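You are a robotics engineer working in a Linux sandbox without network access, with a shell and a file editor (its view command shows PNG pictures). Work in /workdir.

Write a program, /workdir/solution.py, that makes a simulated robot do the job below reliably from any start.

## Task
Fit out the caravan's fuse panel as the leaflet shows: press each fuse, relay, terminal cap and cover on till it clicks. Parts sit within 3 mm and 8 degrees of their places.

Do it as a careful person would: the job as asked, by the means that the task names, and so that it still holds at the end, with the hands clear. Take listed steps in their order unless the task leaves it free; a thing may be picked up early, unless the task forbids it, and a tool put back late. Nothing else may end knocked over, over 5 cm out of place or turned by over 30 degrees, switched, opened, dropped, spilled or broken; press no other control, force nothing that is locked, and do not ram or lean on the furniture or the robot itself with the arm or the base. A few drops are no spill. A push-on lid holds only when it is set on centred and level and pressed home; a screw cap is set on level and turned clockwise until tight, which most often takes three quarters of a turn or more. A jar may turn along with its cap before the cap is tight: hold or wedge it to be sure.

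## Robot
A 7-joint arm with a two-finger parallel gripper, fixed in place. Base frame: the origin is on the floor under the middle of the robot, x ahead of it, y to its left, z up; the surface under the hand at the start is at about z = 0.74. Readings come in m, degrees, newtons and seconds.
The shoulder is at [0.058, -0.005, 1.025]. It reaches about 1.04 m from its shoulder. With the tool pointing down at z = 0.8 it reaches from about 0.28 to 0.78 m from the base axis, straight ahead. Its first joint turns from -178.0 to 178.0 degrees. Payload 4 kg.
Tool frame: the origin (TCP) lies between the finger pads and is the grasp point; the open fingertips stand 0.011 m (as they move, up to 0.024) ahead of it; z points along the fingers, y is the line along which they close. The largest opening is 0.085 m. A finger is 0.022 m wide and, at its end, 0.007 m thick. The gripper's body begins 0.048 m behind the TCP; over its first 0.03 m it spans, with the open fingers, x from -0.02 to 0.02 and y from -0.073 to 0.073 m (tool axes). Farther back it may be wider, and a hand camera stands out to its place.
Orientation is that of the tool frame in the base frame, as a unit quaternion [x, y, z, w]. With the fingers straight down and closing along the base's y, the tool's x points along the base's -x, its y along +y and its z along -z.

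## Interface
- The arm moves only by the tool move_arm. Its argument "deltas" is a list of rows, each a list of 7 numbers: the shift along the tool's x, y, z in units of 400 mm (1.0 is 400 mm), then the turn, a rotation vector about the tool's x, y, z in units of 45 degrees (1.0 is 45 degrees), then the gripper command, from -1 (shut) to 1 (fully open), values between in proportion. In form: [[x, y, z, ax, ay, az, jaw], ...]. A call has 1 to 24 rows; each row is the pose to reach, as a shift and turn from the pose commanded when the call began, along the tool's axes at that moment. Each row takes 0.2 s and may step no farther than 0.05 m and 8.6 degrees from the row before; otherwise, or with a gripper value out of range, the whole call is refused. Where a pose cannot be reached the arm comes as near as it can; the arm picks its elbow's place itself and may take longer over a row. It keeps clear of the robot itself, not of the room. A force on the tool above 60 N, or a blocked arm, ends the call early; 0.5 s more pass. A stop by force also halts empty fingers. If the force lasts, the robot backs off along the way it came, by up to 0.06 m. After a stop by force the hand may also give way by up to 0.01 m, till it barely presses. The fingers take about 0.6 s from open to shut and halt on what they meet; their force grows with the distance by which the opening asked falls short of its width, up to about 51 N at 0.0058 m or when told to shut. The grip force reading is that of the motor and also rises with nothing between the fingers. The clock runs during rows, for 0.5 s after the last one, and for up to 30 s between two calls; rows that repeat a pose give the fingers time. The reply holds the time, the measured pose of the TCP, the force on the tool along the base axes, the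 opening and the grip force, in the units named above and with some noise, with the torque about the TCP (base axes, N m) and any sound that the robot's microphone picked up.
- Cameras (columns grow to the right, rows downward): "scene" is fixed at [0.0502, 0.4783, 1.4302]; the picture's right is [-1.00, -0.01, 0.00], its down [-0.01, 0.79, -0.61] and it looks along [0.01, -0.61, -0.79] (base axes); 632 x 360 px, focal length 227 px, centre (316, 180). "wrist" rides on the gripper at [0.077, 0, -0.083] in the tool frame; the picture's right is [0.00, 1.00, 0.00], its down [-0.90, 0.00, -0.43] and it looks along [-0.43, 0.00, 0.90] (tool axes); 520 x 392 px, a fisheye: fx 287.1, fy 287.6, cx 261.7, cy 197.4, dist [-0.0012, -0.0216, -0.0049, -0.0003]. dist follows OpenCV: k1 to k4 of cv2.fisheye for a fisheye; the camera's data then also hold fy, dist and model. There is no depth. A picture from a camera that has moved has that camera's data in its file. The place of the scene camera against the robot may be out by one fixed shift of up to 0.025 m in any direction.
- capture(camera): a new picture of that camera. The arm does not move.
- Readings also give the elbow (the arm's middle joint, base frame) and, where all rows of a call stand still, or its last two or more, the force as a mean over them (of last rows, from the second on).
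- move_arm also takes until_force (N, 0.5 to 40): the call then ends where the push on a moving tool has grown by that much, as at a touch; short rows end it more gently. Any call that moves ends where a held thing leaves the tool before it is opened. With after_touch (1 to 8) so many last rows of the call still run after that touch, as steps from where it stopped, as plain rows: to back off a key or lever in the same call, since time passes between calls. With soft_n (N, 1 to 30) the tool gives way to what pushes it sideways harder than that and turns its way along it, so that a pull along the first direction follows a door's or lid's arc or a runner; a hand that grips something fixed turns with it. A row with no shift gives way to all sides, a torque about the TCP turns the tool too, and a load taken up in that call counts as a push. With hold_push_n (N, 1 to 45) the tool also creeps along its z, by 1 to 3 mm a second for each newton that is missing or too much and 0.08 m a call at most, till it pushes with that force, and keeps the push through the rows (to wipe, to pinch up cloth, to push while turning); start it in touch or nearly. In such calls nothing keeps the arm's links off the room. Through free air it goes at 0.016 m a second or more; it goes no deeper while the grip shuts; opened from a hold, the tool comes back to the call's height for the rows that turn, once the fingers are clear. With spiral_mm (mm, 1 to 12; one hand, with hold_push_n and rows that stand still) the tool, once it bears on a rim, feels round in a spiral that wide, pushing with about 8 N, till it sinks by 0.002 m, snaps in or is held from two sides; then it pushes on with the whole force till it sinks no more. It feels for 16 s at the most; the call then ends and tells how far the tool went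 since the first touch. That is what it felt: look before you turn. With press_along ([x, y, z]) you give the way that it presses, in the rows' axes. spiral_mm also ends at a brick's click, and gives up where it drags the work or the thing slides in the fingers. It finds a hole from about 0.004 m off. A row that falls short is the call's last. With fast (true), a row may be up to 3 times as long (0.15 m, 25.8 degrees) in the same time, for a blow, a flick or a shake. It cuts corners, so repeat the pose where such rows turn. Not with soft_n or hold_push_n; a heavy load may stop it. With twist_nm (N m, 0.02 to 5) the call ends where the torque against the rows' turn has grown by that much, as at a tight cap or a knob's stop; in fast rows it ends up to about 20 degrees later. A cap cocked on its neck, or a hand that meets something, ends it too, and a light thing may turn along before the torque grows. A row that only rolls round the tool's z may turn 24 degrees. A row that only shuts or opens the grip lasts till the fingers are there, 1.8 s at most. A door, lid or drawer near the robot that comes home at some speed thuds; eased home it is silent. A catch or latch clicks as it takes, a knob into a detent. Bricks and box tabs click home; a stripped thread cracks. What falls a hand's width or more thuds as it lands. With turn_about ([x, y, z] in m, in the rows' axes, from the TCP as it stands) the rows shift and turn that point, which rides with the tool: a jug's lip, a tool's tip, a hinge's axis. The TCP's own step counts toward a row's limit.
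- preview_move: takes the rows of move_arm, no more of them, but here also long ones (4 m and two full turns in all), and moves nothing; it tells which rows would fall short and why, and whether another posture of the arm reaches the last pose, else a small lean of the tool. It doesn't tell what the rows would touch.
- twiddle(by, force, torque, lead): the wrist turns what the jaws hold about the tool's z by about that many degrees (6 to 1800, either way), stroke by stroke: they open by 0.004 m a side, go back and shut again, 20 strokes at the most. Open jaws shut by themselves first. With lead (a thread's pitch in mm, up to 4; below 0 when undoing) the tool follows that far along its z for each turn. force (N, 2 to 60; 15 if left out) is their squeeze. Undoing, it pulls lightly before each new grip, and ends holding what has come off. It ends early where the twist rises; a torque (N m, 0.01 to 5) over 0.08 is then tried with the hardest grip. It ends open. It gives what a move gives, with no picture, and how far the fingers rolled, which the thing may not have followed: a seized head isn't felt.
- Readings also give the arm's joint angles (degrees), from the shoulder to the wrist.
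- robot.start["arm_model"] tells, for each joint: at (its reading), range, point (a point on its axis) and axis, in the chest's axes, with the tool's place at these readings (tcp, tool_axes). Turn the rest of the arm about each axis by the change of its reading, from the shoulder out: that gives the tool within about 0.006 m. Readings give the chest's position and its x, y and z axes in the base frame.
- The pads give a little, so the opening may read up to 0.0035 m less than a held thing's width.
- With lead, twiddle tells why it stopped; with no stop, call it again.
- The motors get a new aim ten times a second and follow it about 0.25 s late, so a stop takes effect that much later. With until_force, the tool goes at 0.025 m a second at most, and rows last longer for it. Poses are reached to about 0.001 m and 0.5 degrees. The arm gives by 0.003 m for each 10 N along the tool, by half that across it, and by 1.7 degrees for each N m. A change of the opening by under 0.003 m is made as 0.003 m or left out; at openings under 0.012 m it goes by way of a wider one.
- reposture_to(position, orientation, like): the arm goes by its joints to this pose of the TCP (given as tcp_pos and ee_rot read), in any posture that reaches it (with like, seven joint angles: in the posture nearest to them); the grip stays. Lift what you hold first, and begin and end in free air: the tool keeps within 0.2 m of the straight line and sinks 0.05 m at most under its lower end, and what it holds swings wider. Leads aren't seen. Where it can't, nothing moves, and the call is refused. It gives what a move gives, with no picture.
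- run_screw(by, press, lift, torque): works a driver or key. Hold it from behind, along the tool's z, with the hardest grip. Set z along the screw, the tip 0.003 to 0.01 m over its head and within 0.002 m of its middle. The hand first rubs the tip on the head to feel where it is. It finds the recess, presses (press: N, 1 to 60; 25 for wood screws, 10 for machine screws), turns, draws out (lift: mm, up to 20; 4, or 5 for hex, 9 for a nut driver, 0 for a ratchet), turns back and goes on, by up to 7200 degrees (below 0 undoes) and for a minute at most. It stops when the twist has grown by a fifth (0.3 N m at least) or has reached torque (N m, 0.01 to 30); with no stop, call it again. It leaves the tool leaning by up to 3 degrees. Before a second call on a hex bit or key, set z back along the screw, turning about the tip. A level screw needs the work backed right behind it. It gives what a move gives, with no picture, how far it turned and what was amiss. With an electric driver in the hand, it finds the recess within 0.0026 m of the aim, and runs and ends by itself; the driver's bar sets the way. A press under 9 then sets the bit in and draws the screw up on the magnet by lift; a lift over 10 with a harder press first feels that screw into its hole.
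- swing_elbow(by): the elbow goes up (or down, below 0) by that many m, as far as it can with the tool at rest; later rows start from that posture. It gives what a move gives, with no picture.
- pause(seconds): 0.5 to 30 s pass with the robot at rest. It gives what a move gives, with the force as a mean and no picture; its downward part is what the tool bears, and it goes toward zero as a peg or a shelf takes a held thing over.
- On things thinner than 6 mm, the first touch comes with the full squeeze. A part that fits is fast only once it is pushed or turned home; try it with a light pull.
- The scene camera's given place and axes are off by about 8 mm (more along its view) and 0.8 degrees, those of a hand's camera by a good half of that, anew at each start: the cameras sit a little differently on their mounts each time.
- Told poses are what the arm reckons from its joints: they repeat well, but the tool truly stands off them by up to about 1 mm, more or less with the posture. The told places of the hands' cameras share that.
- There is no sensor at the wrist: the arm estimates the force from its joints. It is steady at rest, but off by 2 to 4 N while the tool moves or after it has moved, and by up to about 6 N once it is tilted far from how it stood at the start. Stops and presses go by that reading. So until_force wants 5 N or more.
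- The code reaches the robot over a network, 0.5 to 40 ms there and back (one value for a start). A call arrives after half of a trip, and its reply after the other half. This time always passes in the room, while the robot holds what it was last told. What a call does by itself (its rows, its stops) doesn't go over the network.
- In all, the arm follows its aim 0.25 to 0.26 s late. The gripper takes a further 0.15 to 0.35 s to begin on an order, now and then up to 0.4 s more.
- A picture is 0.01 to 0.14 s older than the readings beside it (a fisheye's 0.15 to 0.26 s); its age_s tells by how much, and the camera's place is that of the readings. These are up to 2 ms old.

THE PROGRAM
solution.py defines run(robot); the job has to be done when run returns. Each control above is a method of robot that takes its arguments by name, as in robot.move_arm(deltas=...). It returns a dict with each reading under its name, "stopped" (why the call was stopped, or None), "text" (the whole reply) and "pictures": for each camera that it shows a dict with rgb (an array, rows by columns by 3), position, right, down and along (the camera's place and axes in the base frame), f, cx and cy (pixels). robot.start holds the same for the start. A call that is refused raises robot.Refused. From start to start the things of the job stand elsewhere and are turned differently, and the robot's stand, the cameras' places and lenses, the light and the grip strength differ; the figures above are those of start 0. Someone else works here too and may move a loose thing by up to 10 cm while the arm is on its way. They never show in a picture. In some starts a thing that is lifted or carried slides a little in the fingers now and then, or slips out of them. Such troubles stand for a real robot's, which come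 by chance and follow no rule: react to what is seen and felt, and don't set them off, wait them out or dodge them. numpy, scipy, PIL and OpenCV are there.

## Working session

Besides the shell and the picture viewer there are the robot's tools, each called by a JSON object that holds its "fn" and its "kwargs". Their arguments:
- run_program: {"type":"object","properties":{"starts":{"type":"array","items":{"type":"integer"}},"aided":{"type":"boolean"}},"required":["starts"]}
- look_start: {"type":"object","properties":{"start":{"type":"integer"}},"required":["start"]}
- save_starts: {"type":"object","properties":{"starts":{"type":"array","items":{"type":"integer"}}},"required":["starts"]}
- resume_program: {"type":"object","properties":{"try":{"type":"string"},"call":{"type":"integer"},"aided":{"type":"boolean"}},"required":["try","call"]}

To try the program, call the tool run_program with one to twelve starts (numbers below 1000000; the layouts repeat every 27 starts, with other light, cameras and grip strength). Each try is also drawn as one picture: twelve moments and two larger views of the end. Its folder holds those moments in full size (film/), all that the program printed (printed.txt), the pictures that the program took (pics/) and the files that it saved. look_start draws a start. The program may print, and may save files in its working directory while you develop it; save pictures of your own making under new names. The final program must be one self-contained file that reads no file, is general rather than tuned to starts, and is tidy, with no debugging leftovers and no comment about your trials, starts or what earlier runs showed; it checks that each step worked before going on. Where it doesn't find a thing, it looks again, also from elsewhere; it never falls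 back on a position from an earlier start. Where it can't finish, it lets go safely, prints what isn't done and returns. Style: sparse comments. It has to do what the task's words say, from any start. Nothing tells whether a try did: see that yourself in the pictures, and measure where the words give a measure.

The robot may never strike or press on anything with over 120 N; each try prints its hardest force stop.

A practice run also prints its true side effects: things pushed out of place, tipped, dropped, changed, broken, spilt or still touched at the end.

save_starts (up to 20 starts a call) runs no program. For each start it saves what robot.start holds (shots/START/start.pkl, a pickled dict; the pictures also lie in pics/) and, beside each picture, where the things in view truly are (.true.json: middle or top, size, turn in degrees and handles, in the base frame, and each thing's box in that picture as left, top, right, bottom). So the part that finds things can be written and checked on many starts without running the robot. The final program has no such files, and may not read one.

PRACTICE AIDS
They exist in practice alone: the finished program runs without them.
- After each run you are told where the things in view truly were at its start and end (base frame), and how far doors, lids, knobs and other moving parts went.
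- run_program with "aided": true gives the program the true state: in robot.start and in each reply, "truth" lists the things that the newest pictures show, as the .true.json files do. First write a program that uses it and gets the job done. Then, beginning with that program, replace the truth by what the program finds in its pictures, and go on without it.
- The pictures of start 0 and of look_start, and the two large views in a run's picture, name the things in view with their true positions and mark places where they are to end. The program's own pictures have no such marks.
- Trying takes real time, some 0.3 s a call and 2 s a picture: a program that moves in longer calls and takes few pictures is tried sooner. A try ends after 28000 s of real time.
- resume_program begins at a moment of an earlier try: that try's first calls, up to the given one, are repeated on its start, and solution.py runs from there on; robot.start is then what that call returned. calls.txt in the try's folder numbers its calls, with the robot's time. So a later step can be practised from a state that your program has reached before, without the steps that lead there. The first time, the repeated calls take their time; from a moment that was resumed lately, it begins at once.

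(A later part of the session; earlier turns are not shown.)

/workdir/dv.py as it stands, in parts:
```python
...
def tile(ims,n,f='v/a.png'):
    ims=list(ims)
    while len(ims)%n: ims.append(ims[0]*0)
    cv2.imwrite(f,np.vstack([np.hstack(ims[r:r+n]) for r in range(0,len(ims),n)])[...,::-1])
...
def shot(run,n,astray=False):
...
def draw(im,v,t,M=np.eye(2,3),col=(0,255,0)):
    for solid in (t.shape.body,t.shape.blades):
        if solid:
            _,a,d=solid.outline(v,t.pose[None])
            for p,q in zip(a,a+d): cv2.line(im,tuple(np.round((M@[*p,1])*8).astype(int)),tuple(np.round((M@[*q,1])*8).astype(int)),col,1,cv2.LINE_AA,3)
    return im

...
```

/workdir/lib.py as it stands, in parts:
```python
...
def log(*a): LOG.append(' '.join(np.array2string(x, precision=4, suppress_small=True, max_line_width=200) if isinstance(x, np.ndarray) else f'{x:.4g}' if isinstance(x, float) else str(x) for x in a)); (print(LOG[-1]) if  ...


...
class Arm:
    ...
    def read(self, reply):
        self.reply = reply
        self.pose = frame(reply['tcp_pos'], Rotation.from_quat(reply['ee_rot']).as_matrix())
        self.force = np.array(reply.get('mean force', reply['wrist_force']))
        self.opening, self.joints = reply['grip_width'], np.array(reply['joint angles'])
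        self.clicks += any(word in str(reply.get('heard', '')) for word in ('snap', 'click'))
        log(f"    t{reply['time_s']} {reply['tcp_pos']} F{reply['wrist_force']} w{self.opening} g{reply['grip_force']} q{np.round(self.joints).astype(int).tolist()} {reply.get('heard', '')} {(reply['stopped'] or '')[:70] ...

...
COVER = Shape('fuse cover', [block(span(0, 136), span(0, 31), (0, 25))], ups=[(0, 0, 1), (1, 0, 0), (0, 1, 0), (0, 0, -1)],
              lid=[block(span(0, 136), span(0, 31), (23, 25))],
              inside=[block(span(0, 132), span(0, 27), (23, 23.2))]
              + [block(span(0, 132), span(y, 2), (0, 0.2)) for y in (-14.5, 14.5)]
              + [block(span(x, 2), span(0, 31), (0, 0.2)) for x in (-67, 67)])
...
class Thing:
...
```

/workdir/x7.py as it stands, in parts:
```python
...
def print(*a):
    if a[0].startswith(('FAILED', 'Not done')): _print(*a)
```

```bash
cd /workdir && cat src/60_*; cat src/30_* | head -60; cat mkres.py; cat seg.py lg2.py dv.py
```

```text
TALL = 0.05
LEANS = (0, 12, -12, 24, -28, 36, 48, 57, 65)
# How far above a part's origin the fingers stay as it goes in. A fuse is too low to be seated in the grip.
FINGER_ROOM = {FUSE: -2.2 * MM, RELAY: 2.5 * MM, CAP: 7 * MM, COVER: 9 * MM}


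def boxes_distance(boxes, points):
    d = np.abs(points[:, None] - boxes.mean(1)) - (boxes[:, 1] - boxes[:, 0]) / 2
    return (np.linalg.norm(np.maximum(d, 0), axis=-1) + np.minimum(d.max(-1), 0)).min(1)


class Hand:
    """The room that the hand takes, with the fingers anywhere between two openings, and with its load."""

    def __init__(self, opening, closing_to=None, load=None):
        fingers = finger_boxes(opening)
        if closing_to is not None:
            fingers = [extent(np.r_[a, b]) for a, b in zip(fingers, finger_boxes(closing_to))]
        self.boxes = np.array(fingers + HAND_BOXES + ([] if load is None else [extent(load)]))
        self.trunk = self.boxes[self.boxes[:, 1, 2] < -0.015]
        self.corners, self.trunk_corners = (np.concatenate([corners(b) for b in some]) for some in (self.boxes, self.trunk))
        self.reach = extent(self.corners) + [[-0.025], [0.025]]

    def lowest(self, T):
        return apply(T, self.corners)[:, 2].min()


class Room:
    """What the hand must keep clear of, as points on the things' surfaces."""

    def __init__(self, scene, but=None, floor=0.0):
        self.table = scene.table
        things = [thing for thing in scene.things if thing is not but]
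        clouds = [apply(scene.panel, PANEL_SKIN)] + [apply(thing.pose, thing.shape.skin) for thing in things]
        margins = np.repeat([0] + [0.007 * (thing.shape is LEAFLET) for thing in things], [len(cloud) for cloud in clouds])
        points = np.concatenate(clouds)
        above = points[:, 2] > max(floor, self.table) + 1.5 * MM
        self.points, self.margins = points[above], margins[above]

    def clearance(self, hand, T):
        local = apply(inverse(T), self.points)
        near = np.all((local > hand.reach[0]) & (local < hand.reach[1]), axis=1)
        over_table = apply(T, hand.trunk_corners)[:, 2].min() - self.table
        distances = boxes_distance(hand.boxes, local[near]) - self.margins[near]
        return distances.min(initial=min(3 * over_table - 5 * MM, 0.025))

    def distance(self, shape, pose):
        return box_distance(shape.bounds, apply(inverse(pose), self.points)).min()


class Grasp:
    """A way to take a part: the tool's pose, and the part's pose in the tool once the fingers have squared it."""

    def __init__(self, shape, pose, axis, tool, feel, margin=5 * MM):
        self.shape, self.pose, self.axis, self.tool, self.feel = shape, pose, axis, tool, feel
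        self.width = np.ptp(shape.bounds[:, axis])
        self.least_width = 3 * MM if shape.name == 'lump' else self.width - 2.5 * MM
        self.opening = self.width + 2 * margin
        self.close_at(tool)

    def close_at(self, tool):
        held, middle = inverse(tool) @ self.pose, self.shape.bounds.mean(0)
        across = held[:3, self.axis] * np.sign(held[1, self.axis])
        R = turn(*np.degrees(np.cross(across, [0, 1, 0]))) @ held[:3, :3]
        self.held = frame(apply(held, middle) * [1, 0, 1] - R @ middle, R)
        self.load = apply(self.held, self.shape.points)

    def turn_over(self):
        """Takes the held part to be the other way up."""
        self.held = self.held @ frame(2 * self.shape.middle, turn(x=180))


def hand_turns(part, up, for_seat):
    """Tool axes that close across a part and could then hold it with its axis `up` upward."""
    for spin, axis in itertools.product(part.shape.spins, range(part.shape.round, 3)):
        pose = part.pose @ spin
        if np.ptp(part.shape.bounds[:, axis]) > 0.06 or abs(up[axis]) > 0.1:
            continue
        for across in (pose[:3, axis], -pose[:3, axis])[:1 if part.shape.round and axis == 1 else 2]:
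            slope = round(np.degrees(np.arcsin(np.clip(across[2], -1, 1))))
            for rise, lean in itertools.product({slope} if for_seat else {slope, 0, 10, -10, 20, -20}, LEANS):
                if abs(rise) > 35 or abs(rise - slope) > 21:
                    continue
                R = turn(z=heading(across) + 90) @ turn(x=-rise) @ turn(y=-lean) @ DOWNWARD
                upward = R.T @ pose[:3, :3] @ up
                lean_after = np.degrees(np.arctan2(upward[0], -upward[2]))
                if -29 < lean_after < (29 if for_seat else 65.5):
                    cost = abs(rise - slope) / 8 + abs(rise) / 20 + (abs(lean) + abs(lean_after)) / 50 + 2.5 * (axis == 2)
                    yield R, pose, axis, cost


def let_fall(shape, up):
    """From how high a part may be released with its axis `up` upward, and stay so."""
    return 11 * MM if shape is FUSE and up @ shape.ups[0] > 0.9 else 3.5 * MM


def grasp_options(part, up, for_seat, arm=None):
    """Grasps that would hold the part, whatever stands around: each as a cost and the arguments of a Grasp."""
    shape, options = part.shape, []
    along, heights = np.arange(-18, 19, 1 if for_seat else 3), np.arange(0, 22 if shape.lid else 13, 3)
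    along, heights = (a.ravel() * MM for a in np.meshgrid(along, heights))
    floor, fall = (FINGER_ROOM[shape], 0) if for_seat else ((shape.points @ up).min() - 3.5 * MM, let_fall(shape, up) - 3.5 * MM)
    waist = part.height / 2 - 0.016 if part.height > TALL else 0
    for R, pose, axis, cost in hand_turns(part, up, for_seat):
        low, high = shape.bounds[:, axis]
        tip, reach = fingertip(high - low), (high - low) / 2 + 0.009
        ends = np.array([[x, y, tip] for x in (-PAD_HALF_WIDTH, PAD_HALF_WIDTH) for y in (-reach, reach)]) @ R.T
        middle = apply(pose, shape.bounds.mean(0))
        if arm and arm.ease(frame(middle - (tip + 0.004) * R[:, 2] - 0.015 * bearing(heading(middle)), R)) < -8:
            continue
        places = middle - tip * R[:, 2] + along[:, None] * unit(np.cross(UP, R[:, 1]))
        places[:, 2] = part.bottom + waist + heights - ends[:, 2].min()
        places += R[:, 1] * [1, 1, 0] * ((middle - places) @ R[:, 1])[:, None]
        hold, offside = 1.0, 0.0
        for end in (low, high):
            face = (apply(pose, shape.skin[np.abs(shape.skin[:, axis] - end) < 0.6 * shape.pitch]) - places[:, None]) @ R
            inside = (np.abs(face[..., 0]) < PAD_HALF_WIDTH) & (face[..., 2] < tip) & (face[..., 2] > tip - 0.036)
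            hold = np.minimum(hold, inside.sum(1) / min(face.shape[1], 280 * MM ** 2 / shape.pitch ** 2))
            offside += np.abs(face[..., 0].mean(1)) / 2
        level_after = ((places[:, None] + ends - pose[:3, 3]) @ pose[:3, :3] @ up).min(1)
        good = (hold > (0.3 if for_seat else 0.45)) & (level_after >= floor - fall)
        costs = cost + 6 * (1 - hold) + offside / (8 * MM) + np.abs(heights - 3 * MM) / (30 * MM)
        costs += np.maximum(floor - level_after, 0) / (2 * MM)
        options += [(costs[i], (shape, pose, axis, frame(places[i], R), waist + heights[i] == 0)) for i in np.nonzero(good)[0]]
    return sorted(options, key=lambda option: option[0])


class Planner:
    def __init__(self, arm, scene):
        self.arm, self.scene = arm, scene
        self.failed = []

    def repeats(self, tool):
        """How often much the same grasp has failed."""
        return sum(np.linalg.norm(T[:3, 3] - tool[:3, 3]) < 0.012 and np.sum(T[:3, :3] * tool[:3, :3]) > 2.9
                   for T in self.failed)

    def grasps(self, part, up, but, for_seat=False):
        """The grasps that the arm can make on a part where it lies, the best first."""
        room, options, hands = Room(self.scene, but, part.bottom), grasp_options(part, up, for_seat, self.arm), {}
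        queue = sorted((cost + extra, k, margin, False) for k, (cost, _) in enumerate(options)
                       for margin, extra in ((5 * MM, 0), (2.5 * MM, 1.2)))
        while queue:
            cost, k, margin, checked = heapq.heappop(queue)
            grasp = Grasp(*options[k][1], margin)
            if checked:
                grasp.cost = cost  # DBG
                yield grasp
                continue
            ease = min(self.arm.ease(grasp.tool), self.arm.ease(shifted(grasp.tool, 0.05 * UP)))
            repeats = self.repeats(grasp.tool)
            if ease < 0 or repeats > 1 or (for_seat and not self.handy(grasp.tool)):
                continue
            if grasp.opening not in hands:
                hands[grasp.opening] = Hand(grasp.opening, 0 if but.shape.blades else grasp.width)
            hand = hands[grasp.opening]
            clearance = room.clearance(hand, grasp.tool)
            if clearance > 0.8 * MM and boxes_distance(hand.trunk, apply(grasp.held, part.shape.skin)).min() > 3 * MM:
                cost += 0.7 * max(6 - clearance / MM, 0) + max(15 - ease, 0) / 10 + 2 * repeats
                heapq.heappush(queue, (cost + abs(self.arm.roll(grasp.tool) + 60) / 200, k, margin, True))

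    def handy(self, tool):
        """Whether a part taken so can be turned upright without a wide swing of the arm."""
        distance = np.linalg.norm((tool[:3, 3] - self.arm.shoulder)[:2])
        return angle_between(tool[:3, 2], -UP) < 40 or (68 < abs(self.arm.roll(tool)) < 130 and 0.27 < distance < 0.58)

    def seated_tool(self, grasp, seat):
        """The tool's pose with the held part on its seat, or None if the hand has no room there."""
        room, hand, found = Room(self.scene), Hand(grasp.width + 8 * MM), []
        for spin in seat.shape.spins:
            tool = self.scene.panel @ frame(seat.place) @ spin @ inverse(grasp.held)
            ease = self.arm.ease(tool)
            clearance = room.clearance(hand, shifted(tool, 6 * MM * UP)) if ease > 0 else 0
            if clearance > 1.5 * MM:
                twist = wrap(swing_and_twist(tool[:3, :3])[1] - heading(self.scene.panel[:3, 0]))
                found.append((max(3 - clearance / MM, 0) + max(10 - ease, 0) / 10 + abs(twist) / 180, tool))
        return min(found, key=lambda each: each[0])[1] if found else None

    def direct_grasp(self, part, seat):
        """A grasp with which the part goes straight to its seat, or None."""
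        if not part.lies_square(self.scene.table) or part.height > TALL:
            return None
        for grasp in itertools.islice(self.grasps(part, UP, part, True), 8):
            if self.seated_tool(grasp, seat) is not None:
                return grasp

    def placings(self, model, tool, hand, seat, but):
        """Shifts and turns that bring a model part to a free place, where the hand has room in the given pose."""
        room, base = Room(self.scene, but), self.arm.shoulder * [1, 1, 0]
        goal = apply(self.scene.panel, seat.place)
        spots = [(base + r * bearing(azimuth), azimuth) for r in np.arange(0.31, 0.55, 0.025)
                 for azimuth in heading(goal - base) + np.arange(-70, 71, 5)]
        places = [(np.linalg.norm((spot - goal)[:2]) + 0.01 * k, spot, azimuth + roll) for spot, azimuth in spots
                  for k, roll in enumerate((-90, -103, -78, -116, 0)) if self.scene.inside(spot) > 0.08]
        places += [(cost + 0.1, spot, twist + 180) for cost, spot, twist in places]
        for _, spot, twist in sorted(places, key=lambda place: place[0]):
            placing = frame(spot, turn(z=twist - swing_and_twist(tool[:3, :3])[1]))
            if (room.distance(model.shape, placing @ model.pose) > 0.03 and self.handy(placing @ tool)
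                    and self.arm.ease(placing @ tool) > 8 and room.clearance(hand, placing @ tool) > 9 * MM
                    and all(np.linalg.norm((T - placing @ tool)[:2, 3]) > 0.04 for T in self.failed)):
                yield placing

    def next_grasp(self, model, seat):
        """The grasp that is to follow on a stage: one for the seat, or else one that turns the part the usual way up."""
        for _, arguments in grasp_options(model, UP, True)[:40] if model.height < TALL else ():
            if self.seated_tool(Grasp(*arguments), seat) is not None:
                return Grasp(*arguments)
        turning = [Grasp(*arguments) for _, arguments in grasp_options(model, model.shape.ups[0], False)[:40]]
        return min(turning, key=lambda grasp: grasp.tool[2, 2], default=None)

    def staging(self, grasps, shape, up, seat, but=None, ready=True):
        """The first of the grasps that can set the part down with its axis `up` upward, with the part's and the
        tool's pose there. If `ready`, the part can then be taken in the way that its seat needs."""
        model = Thing(shape, seat.paint, shape.resting(up, 0, self.scene.table * UP))
        room = Room(self.scene, but)
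        if ready:
            second = self.next_grasp(model, seat)
            if second is None:
                return None
            placings = self.placings(model, second.tool, Hand(second.opening, second.width), seat, but)
        for grasp in grasps:
            hand, tool = Hand(grasp.opening, grasp.width), model.pose @ inverse(grasp.held)
            short = self.scene.table - hand.lowest(tool)
            if short > let_fall(shape, up) + 0.5 * MM:
                continue
            tool = shifted(tool, max(short, 0) * UP)
            placings, again = itertools.tee(placings if ready else self.placings(model, tool, hand, seat, but))
            for placing in itertools.islice(again, 100):
                if self.arm.ease(placing @ tool) > 5 and room.clearance(hand, placing @ tool) > 6 * MM:
                    return grasp, placing @ model.pose, placing @ tool
        return None

    def plan(self, part, seat):
        """A grasp, with the part's and the tool's pose on a stage if it has to be taken anew; None if there is none."""
        grasp = self.direct_grasp(part, seat)
        if grasp:
            return grasp, None, None
        ways = [(part, up, ready) for up in part.shape.ups for ready in (True, False)] + [(part.as_lump(), UP, False)]
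        for model, up, ready in ways:
            found = self.staging(itertools.islice(self.grasps(model, up, part), 12), model.shape, up, seat, part, ready)
            if found:
                return found
        return None

    def dragging(self, part):
        """The pose of the shut fingers on a part's top, and a shift that takes it into the open; None if there is none."""
        if part.height > TALL or (part.shape.blades and part.pose[2, 2] > 0.9):
            return None
        room, hand, shifts = Room(self.scene, part, part.bottom), Hand(0), []
        outward = heading(part.middle - self.arm.shoulder)

        def too_far(point):
            return max(np.linalg.norm((point - self.arm.shoulder)[:2]) - 0.72, 0)

        angles = heading(self.scene.panel[:3, 0]) + np.arange(0, 360, 22.5)
        for angle, steps in itertools.product(angles, (2, 4, 7, 10, 14)):
            way = np.arange(steps + 1)[:, None] * 0.01 * bearing(angle)
            gaps = [room.distance(part.shape, shifted(part.pose, shift)) for shift in way]
            if min(gaps) > -2 * MM and self.scene.inside(part.middle + way[-1]) > min(0.1, self.scene.inside(part.middle)):
                shifts.append((0.5 * MM * steps - min(gaps[-1], 0.03) + too_far(part.middle + way[-1]), way))
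        ends = (-0.05, 0.05) if part.shape is COVER and too_far(part.middle) else (0,)  # so it swings round toward the arm
        top = [*min((part.middle + end * part.pose[:3, 0] for end in ends), key=too_far)[:2], part.bottom + part.height]
        tips = rectangle(0, 0, 22, 14, fingertip(0) / MM)
        turns = [hand_axes(twist) for twist in angles[::2]] + [hand_axes(outward, lean, outward) for lean in range(20, 61, 4)]
        for _, way in sorted(shifts, key=lambda each: each[0])[:30]:
            for offset, R in itertools.product((0, 6 * MM, -6 * MM), turns):
                lowest = np.average(tips @ R.T, 0, tips @ R[2] < (tips @ R[2]).min() + MM)
                tool = frame(top + offset * R[:, 1] - lowest, R)
                poses = [shifted(tool, shift) for shift in way]
                if all(self.arm.ease(T) > 3 for T in poses) and all(room.clearance(hand, T) > MM for T in poses):
                    return tool, way[-1]
        return None

    def viewpoints(self, spot, least_height):
        """Two poses from which the camera looks down on a spot."""
        room, hand, azimuth = Room(self.scene), Hand(FULL_OPENING), heading(spot - self.arm.shoulder)
        for height, roll, lean in itertools.product(least_height + np.arange(5) * 0.03, (0, -80, 80), (20, 10, 0, -12, 32, 45)):
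            R = hand_axes(azimuth + roll, lean, azimuth)
            eye = spot - height * unit(R @ CAMERA_AXIS - 2 * UP)
            poses = [frame(eye + side * bearing(azimuth + 90) - R @ CAMERA_PLACE, R) for side in (-0.035, 0.035)]
            if all(self.arm.ease(T) > 3 and room.clearance(hand, T) > 0.015 and hand.lowest(T) > self.scene.table + 0.035
                   for T in poses):
                return sorted(poses, key=lambda T: np.linalg.norm(T[:3, 3] - self.arm.pose[:3, 3]))
        raise Trouble('a place cannot be looked at from close by')

    def route(self, target, opening, load=None):
        """A way to a pose over whatever stands between: the raised start, the points passed, the raised target.
        A load is carried low and round the panel."""
        start, room, hand = self.arm.aim, Room(self.scene), Hand(opening, self.arm.opening, load)
        ring = apply(self.scene.panel, rectangle(0, 0, 380, 250, 0))
        inward = [T[:3, 3] - 0.08 * bearing(heading(T[:3, 3] - self.arm.shoulder)) for T in (start, target)]
        detours = ([[]] + [[point] for point in (*ring, *inward)]
                   + [[ring[k], ring[(k + way) % 4]] for k in range(4) for way in (1, -1)])
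        options = []
        for via in detours:
            line = np.array([start[:3, 3], *via, target[:3, 3]]) * [1, 1, 0]
            middles = np.linspace(line[:-1], line[1:], 40)
            over = box_distance(PANEL_BODY, apply(inverse(self.scene.panel), middles) * [1, 1, 0]) < 0.025
            length = np.linalg.norm(np.diff(line, axis=0), axis=1) @ (1 + 3 * (load is not None) * over.mean(0))
            options += [(length + 2 * lift, via, lift) for lift in (0.03, 0.045, 0.062, 0.08, 0.11, 0.16, 0.22)]
        for margin, least_ease in ((0.011, -3), (0.004, min(-15, self.arm.ease(start) - 1))):
            for _, via, lift in sorted(options, key=lambda option: option[0]):
                rises = [max(self.scene.table + lift - hand.lowest(T), 0) for T in (start, target)]
                levels = np.linspace(start[2, 3] + rises[0], target[2, 3] + rises[1], len(via) + 2)[1:-1]
                via = [[*point[:2], z] for point, z in zip(via, levels)]
                A, B = self.arm.above(start, rises[0]), self.arm.above(target, rises[1])
                if all(self.arm.ease(T) > least_ease and room.clearance(hand, T) > margin
                       and hand.lowest(T) > self.scene.table + margin for T in [A] + self.arm.between(A, B, 0.02, via)):
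                    return A, via, B
        raise Trouble('there is no free way')
# Panel axes: x along the fuse rows toward the relays, y toward the printed title, z up from the table.
PANEL_TOP, BLOCK_TOP, SOCKET_TOP, POST_TOP = 28.3, 35.5, 39.0, 47.0
FUSE_XS, ROW_YS, RELAY_YS = (-108, -82, -56, -30, -4), (30, -30), (44, 0, -44)
RELAY_X, POST_X = 52, 108
LABEL_RGB = {'red': (205, 50, 50), 'orange': (240, 125, 45), 'yellow': (240, 195, 45), 'green': (65, 150, 70),
             'blue': (55, 100, 185), 'purple': (130, 80, 170), 'black': (60, 60, 62)}
ROW_COLOURS = (('red', 'orange', 'blue', 'red', 'yellow'), ('blue', 'green', 'orange', 'yellow', 'red'))
RELAY_COLOURS, CAP_COLOURS = ('black', 'purple', 'black'), ('red', 'black')
PANEL_BODY = box(span(0, 268), span(0, 140), (0, PANEL_TOP))
PANEL_TABS = [box(span(x, 16), span(0, 18), (0, 4)) for x in (-142, 142)]
PANEL_BLOCKS = ([box(span(-56, 130), span(y, 25), (PANEL_TOP, BLOCK_TOP)) for y in ROW_YS]
                + [box(span(RELAY_X, 17), span(y, 24), (PANEL_TOP, SOCKET_TOP)) for y in RELAY_YS])
PANEL_POSTS = [box(span(POST_X, 12), span(y, 12), (PANEL_TOP, POST_TOP)) for y in ROW_YS]
PANEL_BOXES = [PANEL_BODY] + PANEL_TABS + PANEL_BLOCKS + PANEL_POSTS
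PANEL_SKIN = np.concatenate([box_skin(b, 4 * MM) for b in PANEL_BOXES])
BARE_PANEL = lattice(box((-110, 20), (-12, -6), (PANEL_TOP, PANEL_TOP)), 4 * MM)


def rectangle(x, y, width, height, z):
    return np.array([[x + i * width / 2, y + j * height / 2, z] for i, j in ((-1, -1), (1, -1), (1, 1), (-1, 1))]) * MM


def circle(x, y, radius, z, n=24):
    return np.array([[x, y, z] + radius * bearing(a) for a in np.arange(n) * 360 / n]) * MM


PANEL_PRINT = ([(rectangle(x, y - 21, 22, 11, PANEL_TOP), colour)
                for y, row in zip(ROW_YS, ROW_COLOURS) for x, colour in zip(FUSE_XS, row)]
               + [(rectangle(RELAY_X + 20, y, 13, 28, PANEL_TOP), colour) for y, colour in zip(RELAY_YS, RELAY_COLOURS)]
               + [(circle(POST_X, y, 15, PANEL_TOP), colour) for y, colour in zip(ROW_YS, CAP_COLOURS)])


def outline_points(polygons, pitch=3 * MM):
    points, tangents = [], []
    for polygon in polygons:
        for a, b in zip(polygon, np.roll(polygon, -1, 0)):
            n = max(1, int(np.linalg.norm(b - a) / pitch))
            points += [a + (b - a) * (k + 1) / (n + 1) for k in range(n)]
            tangents += [unit(b - a)] * n
    return np.array(points), np.array(tangents)


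PRINT_POINTS, PRINT_TANGENTS = outline_points([polygon for polygon, _ in PANEL_PRINT])


def panel_template(yaw, pitch):
    """The panel from above on a table-coloured ground, and the mask of the panel with a rim."""
    size, fine = 2 * round(0.17 / pitch) + 1, 3
    image, mask = np.full((size * fine, size * fine, 3), (160, 115, 85), np.uint8), np.zeros((size, size), np.uint8)

    def pixels(polygon, scale):
        return np.round((((polygon @ turn(z=yaw).T)[:, :2] / pitch + size / 2) * scale - 0.5) * 16).astype(np.int32)

    cv2.fillConvexPoly(mask, pixels(rectangle(0, 0, 288, 160, 0), 1), 1, shift=4)
    cv2.fillConvexPoly(image, pixels(rectangle(0, 0, 268, 140, 0), fine), (225, 220, 215), shift=4)
    for polygon, colour in PANEL_PRINT + [(corners(b)[[0, 4, 6, 2]], 'black') for b in PANEL_BLOCKS]:
        cv2.fillConvexPoly(image, pixels(polygon, fine), LABEL_RGB[colour], shift=4)
    return cv2.resize(image, (size, size), interpolation=cv2.INTER_AREA).astype(np.float32), mask.astype(np.float32)


# mkres.py RUN SHOT FIRST_SEAT [LAST_SEAT] : writes xr.py, which restores the scene of that picture instead of get_bearings
from dv import *
run,n,k=sys.argv[1],int(sys.argv[2]),int(sys.argv[3]); k1=int(sys.argv[4])+1 if len(sys.argv)>4 else 17
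pic,tool,op,mount,sc=pickle.load(open(f'runs/{run}/p{n:03d}.pkl','rb')); S=shot(run,n)[1]
data=(mount.tolist(),sc[0].tolist(),sc[1].tolist(),sc[2].tolist(),[(a,b,c.tolist(),d) for a,b,c,d in sc[3]],S.white.tolist())
open('xr.py','w').write(f'''
DATA = {data!r}
def restored(self):
    SH = {{s.name: s for s in (FUSE, RELAY, CAP, COVER, FUSE_HOLDER, RELAY_HOLDER, LEAFLET)}}
    self.mount = np.array(DATA[0]); S = self.scene = Scene.__new__(Scene)
    S.panel, S.gains, S.edge = np.array(DATA[1]), np.array(DATA[2], np.float32), np.array(DATA[3], np.float32); S.table = S.panel[2, 3]
    S.white, S.hunches, S.cover_astray, S.misjudged = np.array(DATA[5], np.float32), [], False, None
    S.things = [Thing(SH[a], b, np.array(c)) for a, b, c, d in DATA[4] if not d]
    for seat in SEATS[:{k}]:
        S.things.append(Thing(seat.shape, seat.paint, S.panel @ frame(seat.place))); S.things[-1].fitted = seat
    self.planner = Planner(self.arm, S)
    for seat in SEATS[{k}:{k1}]:
        log('SEAT', seat.name, self.arm.reply['time_s']); print(seat.name, self.fit(seat))
    self.leave(seat)
    return []
Job.run = restored
''')
import sys,re
# seg.py RUN START SEAT [maxlines] [-all]: compact log of one seat from its first DROP/slip on
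r,s,k=sys.argv[1:4]; n=int(sys.argv[4]) if len(sys.argv)>4 else 14
L=open(f'runs/{r}_start{s}/log.txt').read().splitlines(); idx=[i for i,l in enumerate(L) if l.startswith('SEAT')]+[len(L)]
S=L[idx[int(k)]:idx[int(k)+1]]; name=S[0][5:].rsplit(' ',1)[0]; w=name.split()[0] if 'cover' not in name else 'clear'
first=0 if '-all' in sys.argv else next((i for i,l in enumerate(S) if 'DROP' in l or 'TROUBLE' in l),0); out=[]
for l in S[first:]:
    l=re.sub(r'\s+',' ',l.replace(name,'')).strip().replace('clear fuse ','clear ').replace('[ ','[').replace(' ]',']')
    if l.startswith('picture') and out: out[-1]+=' p'+l.split()[1]
    elif re.match(f'DROP|TRUTH|TROUBLE|FAILED|END|grasp |refit|seen {w}|rejected {w}|touched|top felt|height at|set down',l): out.append(l[:120])
out=[re.sub(r'(p\d+)( p\d+){2,} (p\d+)',r'\1..\3',l) for l in out]
print('\n'.join(out[:n]+(['...']+[l for l in out[n:] if l.startswith('TRUTH')][-2:] if len(out)>n else [])))
import sys,glob,re,itertools
# per-seat summary of troubles: lg2.py RUN [start]
a=sys.argv[1:]
for d in sorted(glob.glob(f'runs/{a[0]}_start'+(a[1] if len(a)>1 else '*'))):
    L=open(d+'/log.txt').read().splitlines(); print(d[5:]); idx=[i for i,l in enumerate(L) if l.startswith('SEAT')]+[len(L)]
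    for k,(i,j) in enumerate(zip(idx,idx[1:])):
        S=L[i:j]; name=L[i][5:].rsplit(' ',1)[0]; tr=[l.split(name)[1].strip() for l in S if 'TROUBLE' in l]
        fail=any('FAILED' in l for l in S); tr=[t for t in tr if 'deliberate' not in t]
        if fail or len(tr)>1:
            key=lambda t:' '.join(t.split()[-3:])
            print(f'   seat {k} line {i+1}',"FAIL" if fail else 'ok',[f'{n}x{t}' for t in dict.fromkeys(map(key,tr)) for n in [list(map(key,tr)).count(t)]])
from lib import *
import glob,sys
SETS=sorted(glob.glob('runs/01[56]_*/survey.pkl'))
def load(f):
    D=pickle.load(open(f,'rb')); mount,pan=pickle.load(open(f.replace('survey','cal'),'rb'))
    V=[View(d['picture'],d['tool'],d['opening'],mount) for d in D]; th={}
    for d in D:
        tr=d['truth']; tr=tr['things'] if isinstance(tr,dict) else tr
        for t in tr or []: th[(t['name'],tuple(t['centre']))]=t
    return V,pan,list(th.values())
def crop(v,p,half,out,img=None):
    c=v.project(np.array(p)); s=out/(2*half); M=np.array([[s,0,out/2-0.5-s*c[0]],[0,s,out/2-0.5-s*c[1]]])
    return cv2.warpAffine(v.rgb if img is None else img,M,(out,out),flags=cv2.INTER_CUBIC).clip(0,255).astype(np.uint8),M
def tile(ims,n,f='v/a.png'):
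    ims=list(ims)
    while len(ims)%n: ims.append(ims[0]*0)
    cv2.imwrite(f,np.vstack([np.hstack(ims[r:r+n]) for r in range(0,len(ims),n)])[...,::-1])
def best_views(V,p):
    p=np.array(p); return sorted([v for v in V if v.shows(p+np.array([[0,0,0],[.012,0,0],[-.012,0,0],[0,.012,0],[0,-.012,0]])).all()],key=lambda v:np.linalg.norm(v.eye-p)**3/(v.eye[2]-0.74))
SH={s.name:s for s in (FUSE,RELAY,CAP,COVER,FUSE_HOLDER,RELAY_HOLDER,LEAFLET)}
def shot(run,n,astray=False):
    pic,tool,op,mount,sc=pickle.load(open(f'runs/{run}/p{n:03d}.pkl','rb'))
    v=View(pic,tool,op,mount); S=None
    if sc:
        S=Scene.__new__(Scene); S.panel,S.gains,S.edge,th=sc; S.table=S.panel[2,3]; S.things=[]; S.hunches=[]; S.cover_astray=astray; S.misjudged=None
        for name,paint,pose,fitted in th:
            if name in SH: t=Thing(SH[name],paint,pose); t.fitted=fitted; S.things.append(t)
        S.white=white(run,S); S.paint(v)
    return v,S
def draw(im,v,t,M=np.eye(2,3),col=(0,255,0)):
    for solid in (t.shape.body,t.shape.blades):
        if solid:
            _,a,d=solid.outline(v,t.pose[None])
            for p,q in zip(a,a+d): cv2.line(im,tuple(np.round((M@[*p,1])*8).astype(int)),tuple(np.round((M@[*q,1])*8).astype(int)),col,1,cv2.LINE_AA,3)
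    return im

W={}
def white(run,S):
    if run not in W:
        V=[]
        for n in range(2,16):
            pic,tool,op,_,_=pickle.load(open(f'runs/{run}/p{n:03d}.pkl','rb')); V.append(View(pic,tool,op,pickle.load(open(f'runs/{run}/p017.pkl','rb'))[3]))
        W[run]=S.colour(V,apply(S.panel,BARE_PANEL))*S.gains
    return W[run]
```

```bash
cd /workdir && python3 seg.py 035 104 11 16 -all; echo; python3 seg.py 035 103 15 40 -all; echo; python3 seg.py 035 105 16 20 -all; echo;  python3 seg.py 035 106 15 20 -all
```

```text
seen purple relay at [0.5992 -0.2366 0.748] yaw -159.0 up [1. 0. 0.] q 0.96 n 4380 p73
refit purple relay at [0.6 -0.2363 0.748] yaw -158.4 up [1. 0. 0.] q 0.93 n 1763 moved [0.7547 0.3621 0.]
grasp relay to stage cost 0.5 axis 1 lean 0 roll -135 [0.6056 -0.2341 0.7671] 0.033 False
height at grasp -0.08182
TROUBLE the arm did not get through
TROUBLE the arm did not get through
TROUBLE the arm did not get through
TROUBLE the arm did not get through
TROUBLE the arm did not get through
TROUBLE the arm did not get through
TROUBLE the arm did not get through
TROUBLE the arm did not get through
TROUBLE the arm did not get through
TROUBLE the arm did not get through
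TROUBLE the arm did not get through
TROUBLE the arm did not get through
...

seen clear cover at [0.4308 0.0317 0.7525] yaw 82.4 up [0. 0. 1.] q 0.96 n 32483 p96
refit clear cover at [0.4305 0.0322 0.7525] yaw 82.4 up [0. 0. 1.] q 0.97 n 10816 moved [-0.2943 0.5093 0.]
grasp fuse cover direct cost 0.5 axis 1 lean 0 roll -102 [0.4308 0.0317 0.7726] 0.041 False
height at grasp -0.4846 p97
touched 2.999 over the mouth [-0.1 -0.4 10.2]
TROUBLE its socket was not felt
set down at height 7.599 p98 p99
seen clear cover at [0.4211 0.0047 0.7525] yaw 90.7 up [0. 0. 1.] q 0.97 n 32723 p100
refit clear cover at [0.4209 0.005 0.7525] yaw 90.6 up [0. 0. 1.] q 0.97 n 10709 moved [-0.2434 0.3499 0.]
grasp fuse cover direct cost 0.6 axis 1 lean 0 roll -90 [0.4211 0.0047 0.7726] 0.041 False
height at grasp 0.3154 p101
touched -0.7995 over the mouth [-0. -0.4 6.4]
TROUBLE its socket was not felt
set down at height 4.401 p102
refit clear cover at [0.4207 0.0046 0.7525] yaw -89.4 up [0. 0. -1.] q 0.92 n 8646 moved [0.8431 0.1453 0.]
grasp fuse cover to stage cost 2.0 axis 1 lean 28 roll -89 [0.42 -0.0037 0.769] 0.041 False
height at grasp 0.01183
set down at height -1.072 p103
refit clear cover at [0.4199 0.0044 0.808] yaw 90.7 up [1. 0. 0.] q nan n 0 moved [0. 0. 0.]
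grasp fuse cover to stage cost 2.6 axis 1 lean 65 roll 92 [0.4201 -0.011 0.8149] 0.041 False
height at grasp -0.03667
set down at height -1.275 p104
refit clear cover at [0.4208 0.0038 0.7525] yaw 91.2 up [0. 0. 1.] q 0.80 n 10848 moved [0.9601 -0.634 0.]
grasp fuse cover direct cost 0.6 axis 1 lean 0 roll -90 [0.4199 0.0044 0.7726] 0.041 False
height at grasp -0.1846 p105
touched 12.8 over the mouth [0.1 -0. 20.]
TROUBLE it does not sit in the fingers as planned
set down at height 2.3 p106 p107
seen clear cover at [0.4215 0.0056 0.7525] yaw -89.2 up [0. 0. -1.] q 0.94 n 26069 p108
refit clear cover at [0.4204 0.0061 0.7525] yaw -89.4 up [0. 0. -1.] q 0.93 n 8545 moved [-1.1285 0.4983 0.]
grasp fuse cover to stage cost 2.0 axis 1 lean 28 roll -89 [0.4216 -0.0025 0.769] 0.041 False
height at grasp -0.7882
set down at height -0.5723 p109
refit clear cover at [0.4199 0.0044 0.808] yaw 90.7 up [1. 0. 0.] q nan n 0 moved [0. 0. 0.]
grasp fuse cover to stage cost 2.6 axis 1 lean 65 roll 92 [0.4201 -0.011 0.8149] 0.041 False
height at grasp -0.5367
set down at height -0.5749 p110
refit clear cover at [0.4208 0.0038 0.7525] yaw 91.1 up [0. 0. 1.] q 0.97 n 10951 moved [0.9269 -0.6254 0.]
grasp fuse cover direct cost 0.6 axis 1 lean 0 roll -90 [0.4199 0.0044 0.7726] 0.041 False
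height at grasp 0.4154 p111
...

seen clear cover at [0.6297 0.4613 0.7525] yaw 94.0 up [0. 0. 1.] q 0.97 n 28031 p125
refit clear cover at [0.6292 0.4622 0.7525] yaw 94.1 up [0. 0. 1.] q 0.97 n 9083 moved [-0.4922 0.9637 0.]
grasp fuse cover direct cost 1.0 axis 1 lean 12 roll -125 [0.6301 0.4564 0.7744] 0.041 False
height at grasp -0.1563 p126
touched -1.4 over the mouth [0.5 0.3 5.8]
TROUBLE its socket was not felt
set down at height 4.4 p127 p128
seen clear cover at [0.3999 0.2304 0.7525] yaw 124.0 up [0. 0. 1.] q 0.96 n 28410 p129
refit clear cover at [0.3988 0.2314 0.7525] yaw 124.0 up [0. 0. 1.] q 0.98 n 9250 moved [-1.1001 1.0195 0.]
grasp fuse cover direct cost 0.4 axis 1 lean 0 roll -90 [0.3999 0.2304 0.7726] 0.041 False
height at grasp 0.01538 p130
touched -6.2 over the mouth [0.2 -0.1 1.]
END height 0 clicks 1

seen clear cover at [0.5949 0.3362 0.7525] yaw 106.4 up [0. 0. 1.] q 0.97 n 30683 p105
refit clear cover at [0.5947 0.3363 0.7525] yaw 106.3 up [0. 0. 1.] q 0.98 n 9921 moved [-0.1903 0.1199 0.]
grasp fuse cover direct cost 0.4 axis 1 lean 0 roll -106 [0.5949 0.3362 0.7726] 0.041 False
height at grasp -0.2846 p106
touched -0.1991 over the mouth [0.1 0.2 7.]
TROUBLE its socket was not felt
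set down at height 5.901 p107 p108
seen clear cover at [0.4297 0.1101 0.7525] yaw 93.8 up [0. 0. 1.] q 0.97 n 30542 p109
refit clear cover at [0.4292 0.11 0.7525] yaw 93.9 up [0. 0. 1.] q 0.98 n 10033 moved [-0.522 -0.0738 0.]
grasp fuse cover direct cost 0.4 axis 1 lean 0 roll -103 [0.4297 0.1101 0.7726] 0.041 False
height at grasp -0.2846 p110
touched -6.199 over the mouth [0. -0.1 1.]
END height 0 clicks 1
```

```bash
cd /workdir && python3 - <<'E'
import re
for s,k in ((103,15),(105,16),(106,15)):
    L=open(f'runs/035_start{s}/log.txt').read().splitlines(); idx=[i for i,l in enumerate(L) if l.startswith('SEAT')]+[len(L)]
    S=L[idx[k]:idx[k+1]]
    print('==',s)
    n=0; out=[]
    for i,l in enumerate(S):
        if 'touched' in l: print(l); n+=1
        if n==1 and 'slide' in l:
            m=re.findall(r'\[([^\]]*)\]',l); a=[float(x) for x in m[0].split()]; b=[float(x) for x in m[1].split()]
            out.append(f'({a[0]:.0f},{a[1]:.0f})>({b[0]:.0f},{b[1]:.0f},{b[2]:.1f})')
    print(' '.join(out[:60]))
E
```

```text
== 103
   touched 2.999 over the mouth [-0.1 -0.4 10.2]
   touched -0.7995 over the mouth [-0.  -0.4  6.4]
   touched 12.8 over the mouth [ 0.1 -0.  20. ]
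   touched -1.4 over the mouth [-0.4 -0.5  5.8]
(0,0)>(0,-0,10.2) (0,-1)>(0,-0,10.1) (0,0)>(0,-0,10.1) (-0,1)>(0,-0,10.2) (0,0)>(0,-0,10.2) (1,-0)>(0,-0,10.2) (3,-0)>(1,-0,9.9) (4,-0)>(1,-0,9.8) (3,-0)>(0,-0,9.7) (1,-0)>(0,-0,9.6) (0,-0)>(0,-0,9.6) (-1,0)>(-0,-0,9.8) (-3,0)>(-1,-0,9.8) (-4,0)>(-1,-0,9.8) (-5,0)>(-1,-0,9.5) (-4,0)>(-1,-0,9.5) (-3,0)>(-1,-0,9.5) (-1,0)>(-1,-0,9.5) (0,0)>(-0,-0,9.5) (1,-0)>(-0,-0,9.8) (3,-0)>(0,-0,9.8) (4,-0)>(0,-0,9.8) (5,-0)>(0,-0,9.7) (6,-0)>(0,-0,9.6) (8,-0)>(0,-1,9.6) (6,-0)>(0,-1,9.6) (5,-0)>(0,-1,9.6) (4,-0)>(0,-0,9.6) (3,-0)>(0,-0,9.7) (1,-0)>(0,-0,9.6) (0,0)>(0,-0,9.6) (-1,0)>(-0,-0,9.6) (-3,0)>(-1,-0,9.6) (-4,0)>(-1,-0,9.6) (-5,0)>(-1,-0,9.6) (-6,0)>(-1,-0,9.5) (-8,0)>(-1,-0,9.5) (-6,0)>(-1,-0,9.5) (-5,0)>(-1,-0,9.5) (-4,0)>(-1,-0,9.6) (-3,0)>(-1,-0,9.6) (-1,1)>(-1,-0,9.7) (0,1)>(-0,-0,9.7) (1,1)>(-0,-0,9.6) (3,1)>(0,-0,9.6) (4,1)>(0,-0,9.6) (5,1)>(0,-0,9.5) (4,1)>(0,-0,9.5) (3,1)>(0,-0,9.4) (1,1)>(0,-0,9.4) (-0,1)>(-0,-0,9.4) (-1,1)>(-0,-0,9.4) (-3,1)>(-0,-0,9.4) (-4,1)>(-1,-0,9.5) (-5,1)>(-1,-0,9.5) (-5,0)>(-1,-0,9.3) (-5,-1)>(-1,-1,9.3) (-4,-1)>(-1,-1,9.3) (-3,-1)>(-1,-1,9.3) (-1,-1)>(-1,-1,9.2)
== 105
   touched -1.4 over the mouth [0.5 0.3 5.8]
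   touched -6.2 over the mouth [ 0.2 -0.1  1. ]
(0,0)>(0,0,6.0) (-0,-1)>(0,-0,5.9) (0,0)>(0,-0,6.0) (0,1)>(0,0,6.1) (0,0)>(0,0,6.0) (1,0)>(0,0,6.0) (3,0)>(1,-0,6.1) (4,0)>(1,-0,6.1) (3,0)>(1,-0,6.1) (1,0)>(1,-0,6.0) (0,0)>(1,0,6.1) (-1,-0)>(0,0,6.0) (-3,-0)>(0,0,6.0) (-4,-0)>(0,0,5.9) (-5,-0)>(0,0,5.9) (-4,-0)>(0,0,6.0) (-3,-0)>(0,0,6.0) (-1,-0)>(0,0,6.0) (0,0)>(1,0,6.0) (1,0)>(1,0,6.0) (3,0)>(1,-0,5.9) (4,0)>(2,-0,5.9) (5,0)>(2,-0,5.8) (6,0)>(2,-0,5.8) (8,0)>(2,-0,5.8) (6,0)>(2,-0,5.8) (5,0)>(2,-0,5.8) (4,0)>(2,-0,5.9) (3,0)>(2,-0,5.9) (1,0)>(1,-0,5.9) (0,0)>(0,0,5.9) (-1,-0)>(0,0,5.8) (-3,-0)>(0,0,5.8) (-4,-0)>(0,0,5.8) (-5,-0)>(0,0,5.7) (-6,-0)>(0,0,5.7) (-8,-0)>(0,0,5.7) (-6,0)>(0,0,5.7) (-5,0)>(0,0,5.8) (-4,0)>(0,0,5.8) (-3,0)>(0,0,5.8) (-1,1)>(0,0,5.8) (0,1)>(0,0,5.8) (1,1)>(1,0,5.7) (3,1)>(1,-0,6.0) (4,1)>(1,-0,5.9) (5,1)>(1,-0,5.9) (4,1)>(1,-0,6.0) (3,1)>(1,-0,5.9) (1,1)>(1,0,5.9) (0,1)>(1,0,5.6) (-1,1)>(1,0,5.5) (-3,1)>(1,0,5.5) (-4,1)>(1,0,5.5) (-5,1)>(1,0,5.5) (-5,-0)>(1,0,5.5) (-5,-1)>(1,0,5.5) (-4,-1)>(1,0,5.5) (-3,-1)>(0,-0,5.7) (-1,-1)>(0,-0,5.7)
== 106
   touched -0.1991 over the mouth [0.1 0.2 7. ]
   touched -6.199 over the mouth [ 0.  -0.1  1. ]
(0,0)>(-0,-0,7.2) (0,-1)>(-0,-1,7.4) (0,0)>(0,-1,7.4) (-0,1)>(0,-0,7.2) (0,0)>(-0,-0,7.3) (1,-0)>(0,-0,7.3) (3,-0)>(1,-0,7.0) (4,-0)>(1,-0,6.9) (3,-0)>(1,-0,6.9) (1,-0)>(1,-0,7.1) (0,-0)>(0,-0,7.2) (-1,0)>(-0,-0,7.0) (-3,0)>(-0,-0,7.0) (-4,0)>(-0,-0,7.0) (-5,0)>(-0,-0,7.0) (-4,0)>(-0,-0,7.0) (-3,0)>(-0,-0,7.0) (-1,0)>(-0,-0,7.0) (0,0)>(0,-0,7.0) (1,-0)>(0,-0,7.1) (3,-0)>(0,-0,7.0) (4,-0)>(0,-0,6.9) (5,-0)>(0,-0,6.9) (6,-0)>(0,-0,6.9) (8,-0)>(0,-0,6.8) (6,-0)>(0,-0,6.9) (5,-0)>(0,-0,6.9) (4,-0)>(0,-0,6.9) (3,-0)>(0,-0,7.0) (1,-0)>(0,-0,7.1) (0,0)>(0,-0,7.1) (-1,0)>(-0,-0,7.2) (-3,0)>(-0,-0,7.2) (-4,0)>(-0,-0,7.2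) (-5,0)>(-0,-0,7.1) (-6,0)>(-1,-0,7.1) (-8,0)>(-1,-0,7.1) (-6,0)>(-1,-0,7.1) (-5,0)>(-1,-0,7.1) (-4,0)>(-1,-0,7.2) (-3,0)>(-1,-0,7.2) (-1,1)>(-0,-0,7.1) (0,1)>(-0,-0,6.9) (1,1)>(0,-0,6.8) (3,1)>(0,-0,6.8) (4,1)>(0,-0,6.8) (5,1)>(0,-0,6.8) (4,1)>(0,-0,6.8) (3,1)>(0,-0,6.8) (1,1)>(0,-0,6.8) (-0,1)>(0,-0,6.8) (-1,1)>(-0,-0,6.8) (-3,1)>(-1,-0,6.8) (-4,1)>(-1,-0,6.8) (-5,1)>(-1,-0,6.8) (-5,0)>(-1,-0,6.8) (-5,-1)>(-1,-1,7.1) (-4,-1)>(-1,-0,7.1) (-3,-1)>(-1,-0,7.1) (-1,-1)>(-1,-1,7.1)
```

```bash
cd /workdir && cat > e38.py <<'E'
from dv import *
ims=[]
for run,n in (('035_start103',97),('035_start103',101),('035_start105',126),('035_start105',130),('035_start106',106),('035_start106',110)):
    v,S=shot(run,n); im=v.rgb.clip(0,255).astype(np.uint8).copy()
    L=open(f'runs/{run}/log.txt').read().splitlines()
    i=[k for k,l in enumerate(L) if l.strip()==f'picture {n}'][0]
    held=np.array(eval(L[i+1].split('held')[1]))
    t=Thing(COVER,'clear',v.tool@held)
    im=cv2.resize(im,None,fx=1.25,fy=1.25,interpolation=cv2.INTER_CUBIC); M=np.array([[1.25,0,.125],[0,1.25,.125]])
    draw(im,v,t,M,(0,255,0)); ims.append(im)
tile(ims,2)
E
python3 e38.py; grep -n -A14 "picture 106" runs/035_start106/log.txt | cut -c1-170
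```

```text
1369:   picture 106
1370-   held [[-1.0, 0.0, -0.0016, -0.00025], [0.0, 1.0, 0.0, -0.0], [0.0016, 0.0, -1.0, 0.0323], [0.0, 0.0, 0.0, 1.0]]
1371-    t982.2 [0.5808, 0.1065, 0.8076] F[-0.2, -0.1, 2.3] w0.0308 g28.8 q[32, 48, 36, 87, -32, 55, -76]  stopped in row 5: the force on the tool changed by as much as w
1372-    ended early:  joints allow a turn about the tool's z of: [120.0, -320.0] 
1373-   touched -0.1991 over the mouth [0.1 0.2 7. ]
1374-    t982.9 [0.5804, 0.1067, 0.8078] F[-1.5, -1.0, 5.4] w0.0308 g29.5 q[32, 48, 36, 88, -32, 54, -76]  
1375-     slide [0. 0. 0.] [-0.1 -0.2  7.2]
1376-    t983.6 [0.58, 0.1068, 0.808] F[-0.5, -0.8, 4.9] w0.0308 g29.1 q[32, 48, 36, 88, -32, 54, -76]  
1377-     slide [ 0.  -1.3  0. ] [-0.2 -0.6  7.4]
1378-    t984.3 [0.58, 0.1065, 0.808] F[-0.9, -0.3, 4.9] w0.0308 g29.3 q[32, 48, 36, 88, -32, 54, -76]  
1379-     slide [0. 0. 0.] [ 0.1 -0.6  7.4]
1380-    t985.0 [0.5804, 0.1065, 0.8078] F[-2.3, -1.2, 5.7] w0.0308 g29.5 q[32, 48, 36, 88, -32, 55, -76]  
1381-     slide [-0.   1.3  0. ] [ 0.1 -0.2  7.2]
1382-    t985.7 [0.5803, 0.1066, 0.8079] F[-0.9, -1.2, 5.1] w0.0308 g29.4 q[32, 48, 36, 88, -32, 54, -76]  
1383-     slide [0. 0. 0.] [-0.  -0.3  7.3]
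```

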